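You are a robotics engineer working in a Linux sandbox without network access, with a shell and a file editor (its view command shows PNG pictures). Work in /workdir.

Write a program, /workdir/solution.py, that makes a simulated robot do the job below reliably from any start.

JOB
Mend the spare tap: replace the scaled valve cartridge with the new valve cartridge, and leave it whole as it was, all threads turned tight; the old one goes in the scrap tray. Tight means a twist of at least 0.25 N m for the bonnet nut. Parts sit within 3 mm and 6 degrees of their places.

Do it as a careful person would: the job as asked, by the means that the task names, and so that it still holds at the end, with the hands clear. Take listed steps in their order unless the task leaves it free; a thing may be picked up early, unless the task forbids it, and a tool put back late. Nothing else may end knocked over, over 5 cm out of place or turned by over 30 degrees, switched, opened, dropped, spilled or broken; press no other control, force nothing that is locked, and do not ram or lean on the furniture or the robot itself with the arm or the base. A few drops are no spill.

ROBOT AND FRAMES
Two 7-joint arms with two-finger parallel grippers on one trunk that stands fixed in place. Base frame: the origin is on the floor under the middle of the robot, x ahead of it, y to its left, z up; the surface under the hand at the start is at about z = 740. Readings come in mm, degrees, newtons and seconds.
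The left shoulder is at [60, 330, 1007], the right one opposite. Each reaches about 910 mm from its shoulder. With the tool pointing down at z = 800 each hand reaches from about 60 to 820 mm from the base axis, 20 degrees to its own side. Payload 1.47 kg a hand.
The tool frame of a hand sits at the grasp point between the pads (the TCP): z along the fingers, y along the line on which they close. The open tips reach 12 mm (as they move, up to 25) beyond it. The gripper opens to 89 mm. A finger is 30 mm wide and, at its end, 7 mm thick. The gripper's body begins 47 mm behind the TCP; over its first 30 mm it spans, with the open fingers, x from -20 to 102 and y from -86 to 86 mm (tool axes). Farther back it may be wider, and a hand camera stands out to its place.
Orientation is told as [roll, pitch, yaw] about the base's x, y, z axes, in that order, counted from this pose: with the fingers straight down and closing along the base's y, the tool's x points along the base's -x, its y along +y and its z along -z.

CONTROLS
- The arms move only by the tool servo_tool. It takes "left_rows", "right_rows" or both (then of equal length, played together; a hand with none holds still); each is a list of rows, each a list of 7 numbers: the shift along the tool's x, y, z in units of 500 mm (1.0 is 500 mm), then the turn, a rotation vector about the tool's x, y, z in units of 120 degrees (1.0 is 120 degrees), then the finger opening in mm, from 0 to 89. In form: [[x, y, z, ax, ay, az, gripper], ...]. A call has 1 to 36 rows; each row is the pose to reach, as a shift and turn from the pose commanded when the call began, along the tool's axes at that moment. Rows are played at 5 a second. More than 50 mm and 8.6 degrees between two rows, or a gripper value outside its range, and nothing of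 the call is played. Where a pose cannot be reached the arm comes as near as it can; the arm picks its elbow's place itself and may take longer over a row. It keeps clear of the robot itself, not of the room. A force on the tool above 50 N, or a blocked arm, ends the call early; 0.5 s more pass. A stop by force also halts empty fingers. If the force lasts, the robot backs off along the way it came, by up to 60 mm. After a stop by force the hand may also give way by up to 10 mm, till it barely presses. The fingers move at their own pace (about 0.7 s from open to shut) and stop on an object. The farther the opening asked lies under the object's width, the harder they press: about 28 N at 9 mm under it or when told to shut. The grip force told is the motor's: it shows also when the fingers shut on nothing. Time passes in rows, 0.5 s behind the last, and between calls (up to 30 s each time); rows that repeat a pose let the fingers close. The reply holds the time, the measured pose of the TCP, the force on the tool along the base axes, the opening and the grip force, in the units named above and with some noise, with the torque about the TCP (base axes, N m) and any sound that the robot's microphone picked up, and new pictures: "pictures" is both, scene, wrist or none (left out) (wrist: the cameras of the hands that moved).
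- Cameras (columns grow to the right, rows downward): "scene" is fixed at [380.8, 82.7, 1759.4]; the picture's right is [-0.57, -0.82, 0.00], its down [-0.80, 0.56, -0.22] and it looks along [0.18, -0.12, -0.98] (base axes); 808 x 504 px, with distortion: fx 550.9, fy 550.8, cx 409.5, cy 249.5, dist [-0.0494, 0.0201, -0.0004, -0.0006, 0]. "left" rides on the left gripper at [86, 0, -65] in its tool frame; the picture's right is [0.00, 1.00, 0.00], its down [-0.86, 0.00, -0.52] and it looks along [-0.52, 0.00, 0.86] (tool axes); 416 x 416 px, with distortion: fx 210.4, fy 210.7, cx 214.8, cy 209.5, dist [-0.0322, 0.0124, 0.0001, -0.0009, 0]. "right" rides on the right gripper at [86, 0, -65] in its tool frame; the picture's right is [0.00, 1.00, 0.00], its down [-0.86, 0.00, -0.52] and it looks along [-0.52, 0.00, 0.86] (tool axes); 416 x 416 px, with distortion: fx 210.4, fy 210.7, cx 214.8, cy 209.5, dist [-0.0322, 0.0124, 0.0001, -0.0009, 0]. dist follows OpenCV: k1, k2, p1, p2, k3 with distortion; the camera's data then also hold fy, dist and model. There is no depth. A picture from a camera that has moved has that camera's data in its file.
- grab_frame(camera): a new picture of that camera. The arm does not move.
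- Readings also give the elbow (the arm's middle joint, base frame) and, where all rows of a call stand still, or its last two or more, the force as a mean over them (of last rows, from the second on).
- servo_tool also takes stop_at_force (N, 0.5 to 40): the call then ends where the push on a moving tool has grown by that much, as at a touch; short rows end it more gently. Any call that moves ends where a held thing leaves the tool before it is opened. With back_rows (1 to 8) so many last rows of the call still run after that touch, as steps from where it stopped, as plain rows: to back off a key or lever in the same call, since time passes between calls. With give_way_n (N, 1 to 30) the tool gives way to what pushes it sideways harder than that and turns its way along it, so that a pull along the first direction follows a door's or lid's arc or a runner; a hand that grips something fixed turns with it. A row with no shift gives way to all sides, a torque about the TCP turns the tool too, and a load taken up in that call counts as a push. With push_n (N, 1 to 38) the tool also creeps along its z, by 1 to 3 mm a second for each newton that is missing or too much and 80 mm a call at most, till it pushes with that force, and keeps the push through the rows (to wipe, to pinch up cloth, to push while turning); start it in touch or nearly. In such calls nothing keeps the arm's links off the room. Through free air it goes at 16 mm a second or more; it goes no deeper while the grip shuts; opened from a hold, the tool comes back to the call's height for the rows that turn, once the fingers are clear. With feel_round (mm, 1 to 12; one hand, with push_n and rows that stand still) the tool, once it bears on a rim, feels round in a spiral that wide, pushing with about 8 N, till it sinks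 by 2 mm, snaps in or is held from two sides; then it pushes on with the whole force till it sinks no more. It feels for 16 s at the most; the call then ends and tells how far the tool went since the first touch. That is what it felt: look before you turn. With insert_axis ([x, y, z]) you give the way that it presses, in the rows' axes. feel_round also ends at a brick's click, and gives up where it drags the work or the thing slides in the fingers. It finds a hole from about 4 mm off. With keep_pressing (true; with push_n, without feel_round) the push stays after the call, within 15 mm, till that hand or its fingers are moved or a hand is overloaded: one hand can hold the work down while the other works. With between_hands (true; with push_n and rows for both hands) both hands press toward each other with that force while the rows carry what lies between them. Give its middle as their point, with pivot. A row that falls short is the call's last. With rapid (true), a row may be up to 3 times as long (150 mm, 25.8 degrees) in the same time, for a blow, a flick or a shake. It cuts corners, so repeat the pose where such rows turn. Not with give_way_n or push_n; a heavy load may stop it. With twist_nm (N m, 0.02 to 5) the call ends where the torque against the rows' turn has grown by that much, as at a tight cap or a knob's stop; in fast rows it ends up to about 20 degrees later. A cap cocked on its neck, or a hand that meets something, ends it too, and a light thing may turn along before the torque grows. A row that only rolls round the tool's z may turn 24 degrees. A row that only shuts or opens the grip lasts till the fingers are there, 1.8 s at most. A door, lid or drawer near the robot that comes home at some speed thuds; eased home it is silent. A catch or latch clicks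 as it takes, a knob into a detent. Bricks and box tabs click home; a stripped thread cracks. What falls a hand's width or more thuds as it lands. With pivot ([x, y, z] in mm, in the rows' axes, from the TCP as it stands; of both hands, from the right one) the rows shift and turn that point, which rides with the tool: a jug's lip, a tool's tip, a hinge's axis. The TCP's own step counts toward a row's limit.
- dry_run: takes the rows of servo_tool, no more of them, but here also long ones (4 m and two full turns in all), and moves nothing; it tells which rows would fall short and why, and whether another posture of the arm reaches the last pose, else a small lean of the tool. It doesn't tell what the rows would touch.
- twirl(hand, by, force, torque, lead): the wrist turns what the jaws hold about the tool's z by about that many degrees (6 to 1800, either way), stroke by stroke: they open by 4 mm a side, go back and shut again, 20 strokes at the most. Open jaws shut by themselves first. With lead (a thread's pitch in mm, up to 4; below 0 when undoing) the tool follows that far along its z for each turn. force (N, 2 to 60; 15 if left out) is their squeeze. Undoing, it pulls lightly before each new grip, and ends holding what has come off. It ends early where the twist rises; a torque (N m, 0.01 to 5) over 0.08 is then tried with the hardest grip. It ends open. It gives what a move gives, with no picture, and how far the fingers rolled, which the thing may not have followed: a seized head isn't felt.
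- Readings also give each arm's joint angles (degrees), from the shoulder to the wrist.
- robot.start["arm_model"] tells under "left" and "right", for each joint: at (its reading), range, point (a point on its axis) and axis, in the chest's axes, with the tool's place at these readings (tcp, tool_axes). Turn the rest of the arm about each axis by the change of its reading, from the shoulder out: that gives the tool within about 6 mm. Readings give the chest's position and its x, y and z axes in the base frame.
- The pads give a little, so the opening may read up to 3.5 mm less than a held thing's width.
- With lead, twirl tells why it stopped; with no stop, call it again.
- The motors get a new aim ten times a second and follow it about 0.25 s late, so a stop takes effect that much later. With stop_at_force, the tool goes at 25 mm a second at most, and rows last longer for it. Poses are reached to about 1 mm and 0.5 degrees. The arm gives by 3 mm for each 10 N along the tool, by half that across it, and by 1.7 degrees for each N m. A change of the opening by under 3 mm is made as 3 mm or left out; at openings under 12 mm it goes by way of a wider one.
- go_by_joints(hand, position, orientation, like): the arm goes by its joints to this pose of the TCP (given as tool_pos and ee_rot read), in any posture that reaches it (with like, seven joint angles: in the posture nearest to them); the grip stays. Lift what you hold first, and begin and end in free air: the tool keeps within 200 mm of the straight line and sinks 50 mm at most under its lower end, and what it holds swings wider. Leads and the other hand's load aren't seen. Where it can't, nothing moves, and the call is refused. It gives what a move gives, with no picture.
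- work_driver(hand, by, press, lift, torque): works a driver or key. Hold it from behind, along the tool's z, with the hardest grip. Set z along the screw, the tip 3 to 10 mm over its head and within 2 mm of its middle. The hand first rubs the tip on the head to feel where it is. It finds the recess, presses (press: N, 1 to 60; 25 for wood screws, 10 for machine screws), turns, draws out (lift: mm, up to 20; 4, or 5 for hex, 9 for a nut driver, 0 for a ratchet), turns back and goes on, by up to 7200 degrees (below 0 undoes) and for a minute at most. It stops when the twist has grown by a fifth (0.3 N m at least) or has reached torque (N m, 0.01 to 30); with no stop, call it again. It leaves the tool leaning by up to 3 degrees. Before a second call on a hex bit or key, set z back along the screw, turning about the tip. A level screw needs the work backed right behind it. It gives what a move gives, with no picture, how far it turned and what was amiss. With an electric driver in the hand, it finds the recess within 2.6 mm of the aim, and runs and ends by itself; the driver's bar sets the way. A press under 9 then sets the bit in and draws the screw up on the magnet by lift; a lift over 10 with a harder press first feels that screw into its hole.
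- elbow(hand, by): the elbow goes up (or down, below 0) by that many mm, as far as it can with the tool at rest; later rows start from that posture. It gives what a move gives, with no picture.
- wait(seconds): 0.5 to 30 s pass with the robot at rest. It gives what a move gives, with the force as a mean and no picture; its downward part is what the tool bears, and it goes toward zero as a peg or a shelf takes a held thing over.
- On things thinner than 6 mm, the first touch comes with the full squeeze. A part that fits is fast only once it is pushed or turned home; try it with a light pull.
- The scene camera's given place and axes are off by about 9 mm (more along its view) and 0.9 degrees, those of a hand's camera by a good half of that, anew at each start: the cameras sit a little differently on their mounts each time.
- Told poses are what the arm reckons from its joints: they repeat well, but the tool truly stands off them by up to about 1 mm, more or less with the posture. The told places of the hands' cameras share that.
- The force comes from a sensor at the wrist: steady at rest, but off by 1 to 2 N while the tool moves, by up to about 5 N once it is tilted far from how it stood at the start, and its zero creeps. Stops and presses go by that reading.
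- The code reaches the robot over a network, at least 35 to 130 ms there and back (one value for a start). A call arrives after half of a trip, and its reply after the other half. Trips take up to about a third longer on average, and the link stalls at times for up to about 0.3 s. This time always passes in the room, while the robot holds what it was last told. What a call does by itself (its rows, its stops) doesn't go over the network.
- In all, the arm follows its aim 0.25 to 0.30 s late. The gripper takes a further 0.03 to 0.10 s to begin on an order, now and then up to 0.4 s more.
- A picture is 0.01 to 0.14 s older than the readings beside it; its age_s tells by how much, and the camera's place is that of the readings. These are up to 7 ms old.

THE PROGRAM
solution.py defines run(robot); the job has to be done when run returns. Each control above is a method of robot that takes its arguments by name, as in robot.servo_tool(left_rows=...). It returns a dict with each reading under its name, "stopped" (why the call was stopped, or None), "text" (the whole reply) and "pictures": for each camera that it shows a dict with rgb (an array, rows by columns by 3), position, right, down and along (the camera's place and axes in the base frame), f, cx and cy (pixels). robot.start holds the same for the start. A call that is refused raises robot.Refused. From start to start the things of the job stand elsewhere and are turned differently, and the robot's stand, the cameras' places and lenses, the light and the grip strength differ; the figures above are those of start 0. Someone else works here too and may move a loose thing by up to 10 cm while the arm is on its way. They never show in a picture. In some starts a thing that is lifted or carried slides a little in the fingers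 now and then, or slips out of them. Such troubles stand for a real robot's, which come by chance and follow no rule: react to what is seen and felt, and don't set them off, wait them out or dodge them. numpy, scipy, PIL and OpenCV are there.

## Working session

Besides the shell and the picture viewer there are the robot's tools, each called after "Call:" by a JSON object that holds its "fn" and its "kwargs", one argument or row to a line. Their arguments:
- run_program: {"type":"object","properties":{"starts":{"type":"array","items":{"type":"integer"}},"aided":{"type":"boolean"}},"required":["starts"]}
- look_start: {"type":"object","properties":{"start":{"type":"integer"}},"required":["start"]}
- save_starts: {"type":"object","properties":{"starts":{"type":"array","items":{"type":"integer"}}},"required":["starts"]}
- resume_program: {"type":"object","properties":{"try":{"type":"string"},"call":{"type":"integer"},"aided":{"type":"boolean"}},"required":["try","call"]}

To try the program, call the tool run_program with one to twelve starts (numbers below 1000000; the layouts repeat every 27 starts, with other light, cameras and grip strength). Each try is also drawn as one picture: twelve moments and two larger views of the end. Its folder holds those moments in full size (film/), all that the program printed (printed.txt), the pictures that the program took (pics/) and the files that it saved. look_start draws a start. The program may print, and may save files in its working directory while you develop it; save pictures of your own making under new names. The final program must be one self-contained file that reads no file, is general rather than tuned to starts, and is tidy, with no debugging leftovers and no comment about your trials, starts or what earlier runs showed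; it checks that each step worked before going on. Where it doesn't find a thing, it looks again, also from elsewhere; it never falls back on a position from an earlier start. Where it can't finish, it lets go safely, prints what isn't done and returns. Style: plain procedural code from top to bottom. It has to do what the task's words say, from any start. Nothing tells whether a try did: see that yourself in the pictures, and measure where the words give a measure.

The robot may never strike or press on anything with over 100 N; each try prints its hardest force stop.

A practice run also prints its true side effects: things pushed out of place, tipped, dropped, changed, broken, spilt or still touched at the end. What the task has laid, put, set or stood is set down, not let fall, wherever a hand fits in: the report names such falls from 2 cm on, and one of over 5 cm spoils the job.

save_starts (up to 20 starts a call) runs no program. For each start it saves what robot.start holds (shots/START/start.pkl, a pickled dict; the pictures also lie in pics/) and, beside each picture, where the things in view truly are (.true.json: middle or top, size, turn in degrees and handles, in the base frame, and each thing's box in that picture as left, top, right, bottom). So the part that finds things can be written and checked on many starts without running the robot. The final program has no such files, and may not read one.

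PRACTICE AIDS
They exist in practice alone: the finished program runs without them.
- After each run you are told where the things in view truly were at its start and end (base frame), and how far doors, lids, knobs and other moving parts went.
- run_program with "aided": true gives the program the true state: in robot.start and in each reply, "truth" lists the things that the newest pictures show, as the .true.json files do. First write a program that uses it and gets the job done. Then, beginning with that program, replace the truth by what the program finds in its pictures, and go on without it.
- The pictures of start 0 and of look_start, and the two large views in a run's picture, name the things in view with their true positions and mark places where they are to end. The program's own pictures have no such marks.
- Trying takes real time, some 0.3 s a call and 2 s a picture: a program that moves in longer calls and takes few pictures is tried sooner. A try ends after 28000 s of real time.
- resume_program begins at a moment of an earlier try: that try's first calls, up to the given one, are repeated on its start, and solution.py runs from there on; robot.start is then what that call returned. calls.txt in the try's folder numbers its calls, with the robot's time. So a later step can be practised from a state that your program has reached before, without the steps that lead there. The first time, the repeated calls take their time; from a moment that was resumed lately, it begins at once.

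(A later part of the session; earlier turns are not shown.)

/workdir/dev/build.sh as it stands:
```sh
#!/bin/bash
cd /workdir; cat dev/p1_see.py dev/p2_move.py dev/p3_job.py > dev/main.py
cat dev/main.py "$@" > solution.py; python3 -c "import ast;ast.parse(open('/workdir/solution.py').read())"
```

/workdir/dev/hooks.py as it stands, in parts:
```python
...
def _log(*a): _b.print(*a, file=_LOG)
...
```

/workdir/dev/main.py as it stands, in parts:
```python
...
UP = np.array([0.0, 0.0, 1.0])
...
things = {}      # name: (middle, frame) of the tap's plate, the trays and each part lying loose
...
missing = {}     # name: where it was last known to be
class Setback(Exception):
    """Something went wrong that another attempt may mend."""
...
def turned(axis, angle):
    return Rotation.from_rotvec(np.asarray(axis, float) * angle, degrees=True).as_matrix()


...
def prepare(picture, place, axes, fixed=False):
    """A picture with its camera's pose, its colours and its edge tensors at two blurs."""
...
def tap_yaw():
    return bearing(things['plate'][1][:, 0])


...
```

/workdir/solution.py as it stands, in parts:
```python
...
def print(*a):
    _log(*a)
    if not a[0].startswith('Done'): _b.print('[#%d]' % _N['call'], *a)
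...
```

Call:
{"fn": "run_program", "kwargs": {
  "starts": [1025,1010,1006,1001,1017],
  "aided": true
}}

```text
start 1025: the program ran to its end; ended at 679 s after 403 calls; force stops 0; side effects: none; picture: runs/060_start1025/film.png
truly, at the start (base frame, mm): spare tap middle [548.0, -3.0, 845.0], turned -57.0 degrees; new valve cartridge middle [585.0, -275.0, 772.0], turned 90.0 degrees; tap head middle [526.0, 19.0, 827.0], turned -57.0 degrees; scrap top [713.0, 221.0, 744.0], turned -126.0 degrees; spares tray middle [615.0, -305.0, 746.0], turned -90.0 degrees
truly, at the end (base frame, mm): spare tap middle [548.0, -2.0, 845.0], turned -57.0 degrees; new valve cartridge middle [526.0, 19.0, 820.0], turned 153.0 degrees; bonnet nut middle [526.0, 19.0, 822.0], turned -57.0 degrees; tap head middle [526.0, 19.0, 827.0], turned -57.0 degrees; scaled valve cartridge middle [715.0, 218.0, 772.0], turned -180.0 degrees; scrap top [713.0, 221.0, 744.0], turned -126.0 degrees; red tea towel middle [636.0, 426.0, 762.0], its own corners [[676.0, 408.0, 741.0], [731.0, 338.0, 784.0], [576.0, 401.0, 741.0], [636.0, 543.0, 741.0]], 21% lying open; spares tray middle [615.0, -305.0, 746.0], turned -90.0 degrees; scrap tray middle [713.0, 221.0, 755.0], turned -126.0 degrees
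[#11] The right camera does not show the fingers; going on without it.

start 1010: the program ran to its end; ended at 576 s after 329 calls; force stops 0; side effects: none; picture: runs/060_start1010/film.png
truly, at the start (base frame, mm): spare tap middle [679.0, 31.0, 845.0], turned -109.0 degrees; new valve cartridge middle [727.0, -220.0, 772.0], turned 105.0 degrees; tap head middle [683.0, 61.0, 827.0], turned -109.0 degrees; scrap top [819.0, 284.0, 744.0], turned -88.0 degrees; spares tray middle [764.0, -242.0, 746.0], turned -75.0 degrees
truly, at the end (base frame, mm): spare tap middle [679.0, 31.0, 845.0], turned -109.0 degrees; new valve cartridge middle [683.0, 62.0, 820.0], turned 106.0 degrees; bonnet nut middle [683.0, 62.0, 822.0], turned -93.0 degrees; tap head middle [683.0, 62.0, 827.0], turned -105.0 degrees; scaled valve cartridge middle [816.0, 280.0, 772.0], turned -76.0 degrees; scrap top [819.0, 284.0, 744.0], turned -88.0 degrees; red tea towel middle [786.0, 476.0, 762.0], its own corners [[826.0, 458.0, 741.0], [881.0, 389.0, 784.0], [726.0, 451.0, 741.0], [786.0, 593.0, 741.0]], 21% lying open
[#11] The right camera does not show the fingers; going on without it.

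start 1006: the program ran to its end; ended at 26 s after 18 calls; force stops 0; side effects: none; picture: runs/060_start1006/film.png
truly, at the start (base frame, mm): spare tap middle [560.0, -165.0, 845.0], turned -91.0 degrees; new valve cartridge middle [635.0, -423.0, 772.0], turned 95.0 degrees; tap head middle [554.0, -135.0, 827.0], turned -91.0 degrees; scrap top [770.0, 70.0, 744.0], turned -83.0 degrees
truly, at the end (base frame, mm): spare tap middle [560.0, -165.0, 845.0], turned -91.0 degrees; new valve cartridge middle [635.0, -423.0, 772.0], turned 95.0 degrees; tap head middle [554.0, -135.0, 827.0], turned -91.0 degrees; scrap top [770.0, 70.0, 744.0], turned -83.0 degrees; spares tray middle [667.0, -450.0, 746.0], turned -85.0 degrees; red tea towel middle [686.0, 276.0, 762.0], its own corners [[726.0, 258.0, 741.0], [781.0, 189.0, 784.0], [626.0, 251.0, 741.0], [687.0, 393.0, 741.0]], 21% lying open
[#9] The left camera does not show the fingers; going on without it.
[#16] Stopped: the hands' cameras do not show the fingers. Not done: find the tap, the scrap tray and the new cartridge; pull the tap head off; unscrew the bonnet nut; pull the old cartridge out; put the old cartridge in the scrap tray; put the new cartridge in; screw the bonnet nut on tight; press the tap head on.

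start 1001: the program ran to its end; ended at 36 s after 22 calls; force stops 0; side effects: none; picture: runs/060_start1001/film.png
truly, at the start (base frame, mm): spare tap middle [703.0, -281.0, 845.0], turned -133.0 degrees; new valve cartridge middle [649.0, -518.0, 772.0], turned 88.0 degrees; tap head middle [719.0, -254.0, 827.0], turned -133.0 degrees; scrap top [747.0, -22.0, 744.0], turned -91.0 degrees; red tea towel middle [686.0, 175.0, 762.0], its own corners [[727.0, 157.0, 741.0], [781.0, 88.0, 784.0], [626.0, 151.0, 741.0], [687.0, 292.0, 741.0]], 21% lying open; spares tray middle [678.0, -549.0, 746.0], turned -92.0 degrees; scrap tray middle [747.0, -22.0, 755.0], turned -91.0 degrees
truly, at the end (base frame, mm): spare tap middle [703.0, -281.0, 845.0], turned -133.0 degrees; new valve cartridge middle [649.0, -518.0, 772.0], turned 88.0 degrees; tap head middle [719.0, -254.0, 827.0], turned -133.0 degrees; scrap top [747.0, -22.0, 744.0], turned -91.0 degrees; spares tray middle [678.0, -549.0, 746.0], turned -92.0 degrees; red tea towel middle [686.0, 175.0, 762.0], its own corners [[727.0, 157.0, 741.0], [781.0, 88.0, 784.0], [626.0, 151.0, 741.0], [687.0, 292.0, 741.0]], 21% lying open
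[#11] The right camera does not show the fingers; going on without it.
[#20] Setback: no clear way for the left hand.
[#20] Setback: no clear way for the left hand.
[#20] Setback: no clear way for the left hand.
[#20] Setback: no clear way for the left hand.
[#20] Setback: no clear way for the left hand.
[#20] Setback: no clear way for the left hand.
[#20] Setback: no clear way for the left hand.
[#20] Setback: no clear way for the left hand.
[#20] Stopped: it went wrong too often. Not done: pull the tap head off; unscrew the bonnet nut; pull the old cartridge out; put the old cartridge in the scrap tray; put the new cartridge in; screw the bonnet nut on tight; press the tap head on.

start 1017: the program ran to its end; ended at 144 s after 94 calls; force stops 0; side effects: none; picture: runs/060_start1017/film.png
truly, at the start (base frame, mm): spare tap middle [621.0, -177.0, 845.0], turned -74.0 degrees; new valve cartridge middle [700.0, -375.0, 772.0], turned 90.0 degrees; tap head middle [607.0, -150.0, 827.0], turned -74.0 degrees; scrap top [714.0, 107.0, 744.0], turned -82.0 degrees; spares tray middle [730.0, -405.0, 746.0], turned -90.0 degrees
truly, at the end (base frame, mm): spare tap middle [621.0, -177.0, 845.0], turned -74.0 degrees; new valve cartridge middle [700.0, -375.0, 772.0], turned 90.0 degrees; tap head middle [607.0, -150.0, 827.0], turned -74.0 degrees; scrap top [714.0, 107.0, 744.0], turned -82.0 degrees; spares tray middle [730.0, -405.0, 746.0], turned -90.0 degrees; red tea towel middle [736.0, 326.0, 762.0], its own corners [[776.0, 308.0, 741.0], [831.0, 239.0, 784.0], [676.0, 301.0, 741.0], [737.0, 443.0, 741.0]], 21% lying open
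[#11] The right camera does not show the fingers; going on without it.
[#30] Setback: the left arm got into a cramped posture.
[#39] Setback: the left arm got into a cramped posture.
[#48] Setback: the left arm got into a cramped posture.
[#57] Setback: the left arm got into a cramped posture.
[#66] Setback: the left arm got into a cramped posture.
[#75] Setback: the left arm got into a cramped posture.
[#84] Setback: the left arm got into a cramped posture.
[#93] Setback: the left arm got into a cramped posture.
[#93] Stopped: it went wrong too often. Not done: pull the tap head off; unscrew the bonnet nut; pull the old cartridge out; put the old cartridge in the scrap tray; put the new cartridge in; screw the bonnet nut on tight; press the tap head on.
```

```bash
cd /workdir; cat dev/hooks_drop.py; cat > dev/hooks_refind.py <<'EOF'

_visit0 = visit_tap
_VISITS = [0]
def _visit(hand):
    _VISITS[0] += 1
    if _VISITS[0] in (2, 5, 8):
        missing['plate'] = things['plate'][0]
        things['plate'] = things['plate'][0] + [50, -60, 0], turned(UP, 25) @ things['plate'][1]
        missing['tray'] = things['tray'][0]
        raise Setback('test: tap lost')
    return _visit0(hand)
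visit_tap = _visit
_find0 = find_tap
def _find(*a):
    _find0(*a); _log('REFOUND', things['plate'][0], round(tap_yaw()))
find_tap = _find
_scene0 = scene_view
def _scene():
    v = _scene0()
    return prepare(dict(v, rgb=v['rgb'] * 0 + 255), v['place'], v['axes'], fixed=True)
scene_view = _scene
_fetch0 = fetch
_ONCE = set()
def _fetch(hand, name):
    if name not in _ONCE and name in things:
        _ONCE.add(name); missing[name] = things.pop(name)[0] + [60, 60, 0]
    return _fetch0(hand, name)
fetch = _fetch
EOF
dev/build.sh dev/hooks.py dev/hooks_refind.py
```

```text
# ---- development: lets parts fall, to exercise the recovery
_rng = np.random.default_rng()
_DROPS = {'head': 1, 'nut': 1, 'old': 1, 'new': 1}
_P = {'head': 0.15, 'nut': 0.15, 'old': 0.22, 'new': 0.35}
_play0 = play
def _play(hand, rows, **o):
    f = _sys._getframe(1)
    if hand in held and not o and _DROPS[held[hand][0]] and len(rows) > 2 and f.f_code.co_name == 'move' and _rng.random() < _P[held[hand][0]]:
        name = held[hand][0]; _DROPS[name] -= 1
        k = _rng.integers(1, len(rows)); w = held[hand][3]
        rows = rows[:k] + [(p, F, w + 5) for p, F, _ in rows[k:k + 2]]
        rows += [(*rows[-1][:2], w + 5), (*rows[-1][:2], 0)]
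        print('DROP %s at %s' % (name, rows[k][0]))
    return _play0(hand, rows, **o)
play = _play
```

Call:
{"fn": "run_program", "kwargs": {
  "starts": [1014,1001,1026],
  "aided": true
}}

```text
start 1014: the program ran to its end; ended at 698 s after 390 calls; force stops 0; side effects: none; picture: runs/061_start1014/film.png
truly, at the start (base frame, mm): spare tap middle [588.0, -37.0, 845.0], turned -89.0 degrees; new valve cartridge middle [680.0, -254.0, 772.0], turned 81.0 degrees; tap head middle [581.0, -7.0, 827.0], turned -89.0 degrees; scrap top [725.0, 231.0, 744.0], turned -79.0 degrees; scrap tray middle [725.0, 231.0, 755.0], turned -79.0 degrees
truly, at the end (base frame, mm): spare tap middle [588.0, -37.0, 845.0], turned -89.0 degrees; new valve cartridge middle [581.0, -7.0, 820.0], turned 79.0 degrees; bonnet nut middle [581.0, -7.0, 822.0], turned -86.0 degrees; tap head middle [581.0, -7.0, 827.0], turned -88.0 degrees; scaled valve cartridge middle [723.0, 231.0, 772.0], turned -157.0 degrees; scrap top [725.0, 231.0, 744.0], turned -79.0 degrees; red tea towel middle [736.0, 426.0, 762.0], its own corners [[776.0, 408.0, 741.0], [831.0, 339.0, 784.0], [676.0, 401.0, 741.0], [736.0, 543.0, 741.0]], 21% lying open; spares tray middle [704.0, -288.0, 746.0], turned -99.0 degrees; scrap tray middle [725.0, 231.0, 755.0], turned -79.0 degrees
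[#40] Setback: test: tap lost.
[#192] Setback: test: tap lost.
[#345] Setback: test: tap lost.

start 1001: the program ran to its end; ended at 711 s after 404 calls; force stops 0; side effects: none; picture: runs/061_start1001/film.png
truly, at the start (base frame, mm): spare tap middle [703.0, -281.0, 845.0], turned -133.0 degrees; new valve cartridge middle [649.0, -518.0, 772.0], turned 88.0 degrees; tap head middle [719.0, -254.0, 827.0], turned -133.0 degrees; scrap top [747.0, -22.0, 744.0], turned -91.0 degrees; red tea towel middle [686.0, 175.0, 762.0], its own corners [[727.0, 157.0, 741.0], [781.0, 88.0, 784.0], [626.0, 151.0, 741.0], [687.0, 292.0, 741.0]], 21% lying open; spares tray middle [678.0, -549.0, 746.0], turned -92.0 degrees; scrap tray middle [747.0, -22.0, 755.0], turned -91.0 degrees
truly, at the end (base frame, mm): spare tap middle [703.0, -281.0, 845.0], turned -133.0 degrees; tap head middle [719.0, -254.0, 827.0], turned -131.0 degrees; scaled valve cartridge middle [744.0, -29.0, 772.0], turned -123.0 degrees; scrap top [747.0, -22.0, 744.0], turned -91.0 degrees; spares tray middle [678.0, -549.0, 746.0], turned -92.0 degrees; red tea towel middle [686.0, 175.0, 762.0], its own corners [[727.0, 157.0, 741.0], [781.0, 88.0, 784.0], [626.0, 151.0, 741.0], [687.0, 292.0, 741.0]], 21% lying open
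[#45] Setback: test: tap lost.
[#207] Setback: test: tap lost.
[#356] Setback: test: tap lost.

start 1026: the program ran to its end; ended at 728 s after 413 calls; force stops 0; side effects: none; picture: runs/061_start1026/film.png
truly, at the start (base frame, mm): spare tap middle [472.0, -13.0, 845.0], turned -128.0 degrees; new valve cartridge middle [593.0, -256.0, 772.0], turned 80.0 degrees; tap head middle [486.0, 15.0, 827.0], turned -128.0 degrees; scrap top [670.0, 215.0, 744.0], turned -70.0 degrees; spares tray middle [617.0, -291.0, 746.0], turned -100.0 degrees
truly, at the end (base frame, mm): spare tap middle [472.0, -12.0, 845.0], turned -128.0 degrees; bonnet nut middle [486.0, 15.0, 822.0], turned -125.0 degrees; tap head middle [486.0, 15.0, 827.0], turned -128.0 degrees; scaled valve cartridge middle [671.0, 216.0, 772.0], turned -160.0 degrees; scrap top [670.0, 215.0, 744.0], turned -70.0 degrees; red tea towel middle [636.0, 426.0, 762.0], its own corners [[676.0, 408.0, 741.0], [731.0, 338.0, 784.0], [576.0, 401.0, 741.0], [636.0, 543.0, 741.0]], 21% lying open; spares tray middle [617.0, -291.0, 746.0], turned -100.0 degrees; scrap tray middle [670.0, 215.0, 755.0], turned -70.0 degrees
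[#42] Setback: test: tap lost.
[#198] Setback: test: tap lost.
[#364] Setback: test: tap lost.
```

```bash
cd /workdir; dev/build.sh; cp solution.py dev/final_v3.py; wc -l solution.py; awk 'length>120' solution.py; grep -n "open(\|pickle\|truth\|import " solution.py; python3 - <<'EOF'
import ast,re
s=open('/workdir/solution.py').read(); t=ast.parse(s)
names=[n.name for n in t.body if isinstance(n,ast.FunctionDef)]+[x.id for n in t.body if isinstance(n,ast.Assign) for x in n.targets if isinstance(x,ast.Name)]
print([n for n in names if len(re.findall(r'\b'+n+r'\b',s))<2])
EOF
diff dev/final_v2.py solution.py | head -220
```

```text
1336 solution.py
7:import itertools
9:import cv2
10:import numpy as np
11:from scipy.spatial.transform import Rotation
[]
375a376,377
>             if 'plate' in things:
>                 missing['plate'] = things['plate'][0]
509a512,515
> def blind(hand):
>     return hand not in state['lens']
> 
> 
511c517
<     """Learns where a hand's camera truly sits from how it shows the open finger pads."""
---
>     """Learns where a hand's camera truly sits from how it shows the open finger pads, or that it is of no use."""
518,519c524
<         view = look(hand)
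<         score, seen, _ = fit([view], 'pads', pose(hand)[0], frame, [13, 13, 13], axes=frame)
---
>         score, seen, _ = fit([look(hand)], 'pads', pose(hand)[0], frame, [13, 13, 13], axes=frame)
522,524c527,532
<             view['place'] = pose(hand)[0] + frame @ state['lens'][hand]
<             return view
<     raise Failure(f'the {hand} camera does not show the fingers')
---
>             return
>     if blind(OTHER[hand]):
>         raise Failure('the hands\' cameras do not show the fingers')
>     print(f'The {hand} camera does not show the fingers; going on without it.')
>     del state['lens'][hand]
>     state['worker'] = OTHER[hand]
527,528c535
< def overviews():
<     """Pictures of the whole bench, from one place after another."""
---
> def scene_view():
531,535c538,549
<         set_opening(hand, 89)
<     yield look('scene')
<     for hand, y in (('right', -40), ('right', -340), ('left', 240)):
<         travel(hand, np.array([560.0, y, TABLE + 340]), 180, 30)
<         yield look(hand)
---
>     return look('scene')
> 
> 
> def overviews():
>     """Pictures of the bench from above, from one place after another."""
>     for x, y in itertools.product((450, 580), (-40, -340, 240, -190)):
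>         point = np.array([x, y, TABLE + 340])
>         hand = min(state['lens'], key=lambda each: apart(SHOULDERS[each], point))
>         if spare_reach(hand, point, 180, 30) > 0:
>             set_opening(hand, 89)
>             travel(hand, point, 180, 30)
>             yield look(hand)
556c570
<             return view
---
>             return
559a574,581
> def right_way_round(view, middle, frame):
>     """Whether a fit of the plate has its ends right: told by how it stood before, or else by the head on it."""
>     if 'plate' in things:
>         return frame[:, 0] @ things['plate'][1][:, 0] > 0
>     head = at_height(middle - frame @ PLATE_MIDDLE, PARTS['head']['seat'])
>     return fit([view], 'head', head, np.eye(3), [8, 8, 0])[0] > SURE
> 
> 
561,566c583,591
<     """Finds the tap's plate; while the head is on, it tells which end of the plate is which."""
<     view = find_on_bench('plate', views)
<     if 'head' in mounted:
<         middle, frame = things['plate']
<         things['plate'] = middle, max((frame, turned(UP, 180) @ frame), key=lambda each: fit(
<             [view], 'head', at_height(middle - each @ PLATE_MIDDLE, PARTS['head']['seat']), np.eye(3), [8, 8, 0])[0])
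---
>     region = (things['plate'][0], 200) if 'plate' in things else ()
>     for view in itertools.chain(views, overviews()):
>         score, middle, frame = search(view, 'plate', *region)
>         for each in (frame, turned(UP, 180) @ frame) if score > SEEN['plate'] else ():
>             if right_way_round(view, middle, each):
>                 things['plate'] = middle, each
>                 missing.pop('plate', None)
>                 return
>     raise Failure('the tap was not found')
570c595,598
<     """For a lattice of spots: how deep each lies within the mat and within the bare bench top."""
---
>     """For a lattice of spots: how deep each lies within the mat and within the bare bench top.
> 
>     The floor has nearly the colour of the wood, but is darker.
>     """
571a600,605
>     mat, wood = np.zeros((2, *spots.shape[:2]), bool)
>     for view in views:
>         pixels = project(view, spots)
>         light = sample(view['logs'], pixels)[..., 1]
>         mat |= sample(likeness(view, 'mat'), pixels) > 0.65
>         wood |= (sample(likeness(view, 'wood'), pixels) > 0.65) & (light > np.percentile(light, 90) - 0.3)
573,575c607,608
<     def depth(*names):
<         seen = np.max([sample(likeness(view, name), project(view, spots)) for view in views for name in names], 0)
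<         mask = cv2.morphologyEx((seen > 0.65).astype(np.uint8), cv2.MORPH_CLOSE, np.ones((3, 3), np.uint8))
---
>     def depth(mask):
>         mask = cv2.morphologyEx(mask.astype(np.uint8), cv2.MORPH_CLOSE, np.ones((3, 3), np.uint8))
578c611
<     state['bench'] = spots[::4, ::4].reshape(-1, 3), depth('mat'), depth('mat', 'wood')
---
>     state['bench'] = spots[::4, ::4].reshape(-1, 3), depth(mat), depth(mat | wood)
612c645
<     for hand in sorted(HOMES, key=lambda each: apart(SHOULDERS[each], target) - 150 * (each == state['busy'])):
---
>     for hand in sorted(state['lens'], key=lambda each: apart(SHOULDERS[each], target) - 150 * (each == state['busy'])):
687c720,721
<     found = next(filter(None, (sightings(view, name, tried) for view in overviews())), None)
---
>     wide_views = itertools.chain([scene_view()], overviews())
>     found = next(filter(None, (sightings(view, name, tried) for view in wide_views)), None)
749a784,785
>     if blind(hand):
>         return 0.0
767a804,814
> def point_out(name):
>     """The hand that sees takes a close look at a loose part for the one that doesn't."""
>     views = view_of(things[name][0], 200, 2)
>     if views:
>         score, middle, frame = fit(views, name, *things[name], [30, 30, 0])
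>         if score < 0.85 * SEEN[name]:
>             missing[name] = things.pop(name)[0]
>             raise Setback(f'the {LABELS[name]} is not where it was')
>         things[name] = middle, frame
> 
> 
785a833,834
>         if blind(hand):
>             point_out(name)
820c869
<     lower(hand, point[2] - 10)
---
>     lower(hand, point[2] - 16)
823c872
<     if early > 18 and abs(early - before) > 5:
---
>     if early < -14 or early > 18 and abs(early - before) > 5:
825c874
<         raise Setback(f'the {LABELS[name]} touches down too soon')
---
>         raise Setback(f'the {LABELS[name]} does not touch down where it should')
917c966
<     if own < 0 and other > own + 10:
---
>     if own < 0 and other > own + 10 and not blind(OTHER[state['worker']]):
1142a1192,1193
>         if blind(hand):
>             return set_down(hand, *place)
1176a1228,1229
>         if blind(hand):
>             find_on_bench('tray')
1243,1244c1296,1299
<     views = [look('scene')] + [calibrate(hand) for hand in HOMES]
<     state['first view'] = views[0]
---
>     state['first view'] = scene_view()
>     for hand in list(state['lens']):
>         calibrate(hand)
>     views = list(itertools.islice(overviews(), 3))
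```

Call:
{"fn": "run_program", "kwargs": {
  "starts": [400,401,402,403,404,405,406,407,408]
}}

```text
start 400: the program ran to its end; ended at 532 s after 309 calls; force stops 0; side effects: none; picture: runs/062_start400/film.png
truly, at the start (base frame, mm): spare tap middle [628.0, -3.0, 845.0], turned -66.0 degrees; new valve cartridge middle [676.0, -264.0, 772.0], turned 86.0 degrees; tap head middle [610.0, 22.0, 827.0], turned -66.0 degrees; scrap top [838.0, 192.0, 744.0], turned -95.0 degrees; spares tray middle [703.0, -296.0, 746.0], turned -94.0 degrees
truly, at the end (base frame, mm): spare tap middle [628.0, -3.0, 845.0], turned -66.0 degrees; tap head middle [610.0, 22.0, 827.0], turned -66.0 degrees; scaled valve cartridge middle [834.0, 188.0, 772.0], turned -28.0 degrees; scrap top [838.0, 192.0, 744.0], turned -95.0 degrees; red tea towel middle [736.0, 426.0, 762.0], its own corners [[776.0, 408.0, 741.0], [831.0, 339.0, 784.0], [676.0, 401.0, 741.0], [736.0, 543.0, 741.0]], 21% lying open; spares tray middle [703.0, -296.0, 746.0], turned -94.0 degrees
Done: find the tap, the scrap tray and the new cartridge.
Done: pull the tap head off.
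Done: unscrew the bonnet nut.
Done: pull the old cartridge out.
Done: put the old cartridge in the scrap tray.
Done: put the new cartridge in.
Done: screw the bonnet nut on tight.
Done: press the tap head on.

start 401: the program ran to its end; ended at 567 s after 316 calls; force stops 0; side effects: none; picture: runs/062_start401/film.png
truly, at the start (base frame, mm): spare tap middle [616.0, -180.0, 845.0], turned -40.0 degrees; new valve cartridge middle [643.0, -419.0, 772.0], turned 100.0 degrees; tap head middle [589.0, -165.0, 827.0], turned -40.0 degrees; scrap top [681.0, 51.0, 744.0], turned -65.0 degrees; scrap tray middle [681.0, 51.0, 755.0], turned -65.0 degrees
truly, at the end (base frame, mm): spare tap middle [616.0, -180.0, 845.0], turned -41.0 degrees; tap head middle [589.0, -165.0, 827.0], turned -74.0 degrees; scaled valve cartridge middle [662.0, 33.0, 772.0], turned -138.0 degrees; scrap top [681.0, 51.0, 744.0], turned -65.0 degrees; spares tray middle [677.0, -443.0, 746.0], turned -79.0 degrees; red tea towel middle [686.0, 276.0, 762.0], its own corners [[726.0, 258.0, 741.0], [781.0, 189.0, 784.0], [626.0, 251.0, 741.0], [687.0, 393.0, 741.0]], 21% lying open
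Done: find the tap, the scrap tray and the new cartridge.
Done: pull the tap head off.
Done: unscrew the bonnet nut.
Done: pull the old cartridge out.
Done: put the old cartridge in the scrap tray.
Done: put the new cartridge in.
Done: screw the bonnet nut on tight.
Setback: the tap head is not where it was.
Done: press the tap head on.

start 402: the program ran to its end; ended at 522 s after 299 calls; force stops 0; side effects: none; picture: runs/062_start402/film.png
truly, at the start (base frame, mm): spare tap middle [700.0, -138.0, 845.0], turned -101.0 degrees; new valve cartridge middle [627.0, -368.0, 772.0], turned 88.0 degrees; tap head middle [699.0, -107.0, 827.0], turned -101.0 degrees; scrap top [678.0, 120.0, 744.0], turned -90.0 degrees
truly, at the end (base frame, mm): spare tap middle [700.0, -138.0, 845.0], turned -101.0 degrees; tap head middle [699.0, -107.0, 827.0], turned -100.0 degrees; scaled valve cartridge middle [679.0, 121.0, 772.0], turned 152.0 degrees; scrap top [678.0, 120.0, 744.0], turned -90.0 degrees; spares tray middle [656.0, -399.0, 746.0], turned -92.0 degrees; red tea towel middle [686.0, 326.0, 762.0], its own corners [[726.0, 308.0, 741.0], [781.0, 239.0, 784.0], [626.0, 301.0, 741.0], [687.0, 443.0, 741.0]], 21% lying open
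Done: find the tap, the scrap tray and the new cartridge.
Done: pull the tap head off.
Done: unscrew the bonnet nut.
Done: pull the old cartridge out.
Done: put the old cartridge in the scrap tray.
Done: put the new cartridge in.
Done: screw the bonnet nut on tight.
Done: press the tap head on.

start 403: the program ran to its end; ended at 564 s after 321 calls; force stops 0; side effects: none; picture: runs/062_start403/film.png
truly, at the start (base frame, mm): spare tap middle [519.0, -23.0, 845.0], turned -84.0 degrees; new valve cartridge middle [589.0, -275.0, 772.0], turned 84.0 degrees; tap head middle [509.0, 6.0, 827.0], turned -84.0 degrees; scrap top [592.0, 214.0, 744.0], turned -69.0 degrees; scrap tray middle [592.0, 214.0, 755.0], turned -69.0 degrees; spares tray middle [616.0, -308.0, 746.0], turned -96.0 degrees
truly, at the end (base frame, mm): spare tap middle [518.0, -23.0, 845.0], turned -83.0 degrees; bonnet nut middle [508.0, 6.0, 822.0], turned -79.0 degrees; tap head middle [508.0, 6.0, 827.0], turned -85.0 degrees; scaled valve cartridge middle [595.0, 214.0, 772.0], turned 168.0 degrees; scrap top [592.0, 214.0, 744.0], turned -69.0 degrees; red tea towel middle [636.0, 426.0, 762.0], its own corners [[676.0, 408.0, 741.0], [731.0, 338.0, 784.0], [576.0, 401.0, 741.0], [636.0, 543.0, 741.0]], 21% lying open; spares tray middle [616.0, -308.0, 746.0], turned -96.0 degrees; scrap tray middle [592.0, 214.0, 755.0], turned -69.0 degrees
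Done: find the tap, the scrap tray and the new cartridge.
Done: pull the tap head off.
Done: unscrew the bonnet nut.
Done: pull the old cartridge out.
Done: put the old cartridge in the scrap tray.
Done: put the new cartridge in.
Done: screw the bonnet nut on tight.
Done: press the tap head on.

start 404: the program ran to its end; ended at 562 s after 319 calls; force stops 0; side effects: none; picture: runs/062_start404/film.png
truly, at the start (base frame, mm): spare tap middle [548.0, -3.0, 845.0], turned -57.0 degrees; new valve cartridge middle [585.0, -275.0, 772.0], turned 90.0 degrees; tap head middle [526.0, 19.0, 827.0], turned -57.0 degrees; scrap top [713.0, 221.0, 744.0], turned -126.0 degrees; spares tray middle [615.0, -305.0, 746.0], turned -90.0 degrees; scrap tray middle [713.0, 221.0, 755.0], turned -126.0 degrees; red tea towel middle [636.0, 426.0, 762.0], its own corners [[676.0, 408.0, 741.0], [731.0, 338.0, 784.0], [576.0, 401.0, 741.0], [636.0, 543.0, 741.0]], 21% lying open
truly, at the end (base frame, mm): spare tap middle [548.0, -2.0, 845.0], turned -57.0 degrees; new valve cartridge middle [526.0, 19.0, 820.0], turned 91.0 degrees; bonnet nut middle [526.0, 19.0, 822.0], turned -52.0 degrees; tap head middle [526.0, 19.0, 827.0], turned -74.0 degrees; scaled valve cartridge middle [710.0, 220.0, 772.0], turned -174.0 degrees; scrap top [713.0, 221.0, 744.0], turned -126.0 degrees; red tea towel middle [636.0, 426.0, 762.0], its own corners [[676.0, 408.0, 741.0], [731.0, 338.0, 784.0], [576.0, 401.0, 741.0], [636.0, 543.0, 741.0]], 21% lying open; spares tray middle [615.0, -305.0, 746.0], turned -90.0 degrees; scrap tray middle [713.0, 221.0, 755.0], turned -126.0 degrees
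Done: find the tap, the scrap tray and the new cartridge.
Done: pull the tap head off.
Done: unscrew the bonnet nut.
Done: pull the old cartridge out.
Done: put the old cartridge in the scrap tray.
Done: put the new cartridge in.
Done: screw the bonnet nut on tight.
Setback: the tap head is not where it was.
Done: press the tap head on.

start 405: the program ran to its end; ended at 560 s after 313 calls; force stops 0; side effects: none; picture: runs/062_start405/film.png
truly, at the start (base frame, mm): spare tap middle [472.0, -13.0, 845.0], turned -128.0 degrees; new valve cartridge middle [593.0, -256.0, 772.0], turned 80.0 degrees; tap head middle [486.0, 15.0, 827.0], turned -128.0 degrees; scrap top [670.0, 215.0, 744.0], turned -70.0 degrees; scrap tray middle [670.0, 215.0, 755.0], turned -70.0 degrees; spares tray middle [617.0, -291.0, 746.0], turned -100.0 degrees; red tea towel middle [636.0, 426.0, 762.0], its own corners [[676.0, 408.0, 741.0], [731.0, 338.0, 784.0], [576.0, 401.0, 741.0], [636.0, 543.0, 741.0]], 21% lying open
truly, at the end (base frame, mm): spare tap middle [472.0, -12.0, 845.0], turned -128.0 degrees; bonnet nut middle [486.0, 15.0, 822.0], turned -127.0 degrees; tap head middle [486.0, 15.0, 827.0], turned -129.0 degrees; scaled valve cartridge middle [668.0, 215.0, 772.0], turned -158.0 degrees; scrap top [670.0, 215.0, 744.0], turned -70.0 degrees; red tea towel middle [636.0, 426.0, 762.0], its own corners [[676.0, 408.0, 741.0], [731.0, 338.0, 784.0], [576.0, 401.0, 741.0], [636.0, 543.0, 741.0]], 21% lying open; spares tray middle [617.0, -291.0, 746.0], turned -100.0 degrees; scrap tray middle [670.0, 215.0, 755.0], turned -70.0 degrees
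Done: find the tap, the scrap tray and the new cartridge.
Done: pull the tap head off.
Done: unscrew the bonnet nut.
Done: pull the old cartridge out.
Done: put the old cartridge in the scrap tray.
Done: put the new cartridge in.
Done: screw the bonnet nut on tight.
Done: press the tap head on.

start 406: the program ran to its end; ended at 529 s after 311 calls; force stops 0; side effects: none; picture: runs/062_start406/film.png
truly, at the start (base frame, mm): spare tap middle [659.0, -142.0, 845.0], turned -109.0 degrees; new valve cartridge middle [686.0, -407.0, 772.0], turned 97.0 degrees; tap head middle [662.0, -112.0, 827.0], turned -109.0 degrees; scrap top [783.0, 73.0, 744.0], turned -100.0 degrees; spares tray middle [719.0, -434.0, 746.0], turned -83.0 degrees
truly, at the end (base frame, mm): spare tap middle [659.0, -142.0, 845.0], turned -109.0 degrees; tap head middle [662.0, -111.0, 827.0], turned -109.0 degrees; scaled valve cartridge middle [780.0, 76.0, 772.0], turned -82.0 degrees; scrap top [783.0, 73.0, 744.0], turned -100.0 degrees; spares tray middle [718.0, -434.0, 746.0], turned -83.0 degrees; red tea towel middle [736.0, 275.0, 762.0], its own corners [[777.0, 257.0, 741.0], [831.0, 188.0, 784.0], [676.0, 251.0, 741.0], [737.0, 392.0, 741.0]], 21% lying open
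Done: find the tap, the scrap tray and the new cartridge.
Done: pull the tap head off.
Done: unscrew the bonnet nut.
Done: pull the old cartridge out.
Done: put the old cartridge in the scrap tray.
Done: put the new cartridge in.
Done: screw the bonnet nut on tight.
Done: press the tap head on.

start 407: the program ran to its end; ended at 513 s after 304 calls; force stops 0; side effects: none; picture: runs/062_start407/film.png
truly, at the start (base frame, mm): spare tap middle [703.0, -281.0, 845.0], turned -133.0 degrees; new valve cartridge middle [649.0, -518.0, 772.0], turned 88.0 degrees; tap head middle [719.0, -254.0, 827.0], turned -133.0 degrees; scrap top [747.0, -22.0, 744.0], turned -91.0 degrees; red tea towel middle [686.0, 176.0, 762.0], its own corners [[726.0, 158.0, 741.0], [781.0, 89.0, 784.0], [626.0, 151.0, 741.0], [687.0, 293.0, 741.0]], 21% lying open; scrap tray middle [747.0, -22.0, 755.0], turned -91.0 degrees; spares tray middle [678.0, -549.0, 746.0], turned -92.0 degrees
truly, at the end (base frame, mm): spare tap middle [703.0, -281.0, 845.0], turned -133.0 degrees; tap head middle [719.0, -254.0, 827.0], turned -133.0 degrees; scaled valve cartridge middle [743.0, -26.0, 772.0], turned -109.0 degrees; scrap top [747.0, -22.0, 744.0], turned -91.0 degrees; spares tray middle [678.0, -548.0, 746.0], turned -92.0 degrees; red tea towel middle [686.0, 176.0, 762.0], its own corners [[726.0, 158.0, 741.0], [781.0, 89.0, 784.0], [626.0, 151.0, 741.0], [687.0, 293.0, 741.0]], 21% lying open
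Done: find the tap, the scrap tray and the new cartridge.
Done: pull the tap head off.
Done: unscrew the bonnet nut.
Done: pull the old cartridge out.
Done: put the old cartridge in the scrap tray.
Done: put the new cartridge in.
Done: screw the bonnet nut on tight.
Done: press the tap head on.

start 408: the program ran to its end; ended at 568 s after 319 calls; force stops 0; side effects: none; picture: runs/062_start408/film.png
truly, at the start (base frame, mm): spare tap middle [612.0, -83.0, 845.0], turned -82.0 degrees; new valve cartridge middle [681.0, -379.0, 772.0], turned 96.0 degrees; tap head middle [601.0, -54.0, 827.0], turned -82.0 degrees; scrap top [840.0, 88.0, 744.0], turned -87.0 degrees
truly, at the end (base frame, mm): spare tap middle [611.0, -83.0, 845.0], turned -82.0 degrees; tap head middle [601.0, -54.0, 827.0], turned -84.0 degrees; scaled valve cartridge middle [838.0, 84.0, 772.0], turned -65.0 degrees; scrap top [840.0, 88.0, 744.0], turned -87.0 degrees; spares tray middle [713.0, -405.0, 746.0], turned -84.0 degrees; red tea towel middle [736.0, 326.0, 762.0], its own corners [[776.0, 308.0, 741.0], [831.0, 239.0, 784.0], [676.0, 301.0, 741.0], [737.0, 443.0, 741.0]], 21% lying open
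Done: find the tap, the scrap tray and the new cartridge.
Done: pull the tap head off.
Done: unscrew the bonnet nut.
Done: pull the old cartridge out.
Done: put the old cartridge in the scrap tray.
Done: put the new cartridge in.
Setback: the bonnet nut is not where it was.
Done: screw the bonnet nut on tight.
Done: press the tap head on.
```

```bash
cd /workdir; ls runs/062_start401/pics/*.png | tail -12; python3 - <<'EOF'
import glob,cv2,numpy as np
fs=sorted(glob.glob('runs/062_start401/pics/*right.png'))[-6:]
ims=[cv2.resize(cv2.imread(f)[90:390,65:365],None,fx=2,fy=2,interpolation=cv2.INTER_CUBIC) for f in fs]
cv2.imwrite('/tmp/m.png',np.vstack([np.hstack(ims[:3]),np.hstack(ims[3:])]))
EOF
```

```text
runs/062_start401/pics/229_right.png
runs/062_start401/pics/233_right.png
runs/062_start401/pics/235_right.png
runs/062_start401/pics/309_right.png
runs/062_start401/pics/311_right.png
runs/062_start401/pics/315_scene.png
runs/062_start401/pics/318_right.png
runs/062_start401/pics/320_right.png
runs/062_start401/pics/323_right.png
runs/062_start401/pics/326_right.png
runs/062_start401/pics/331_right.png
runs/062_start401/pics/333_right.png
```

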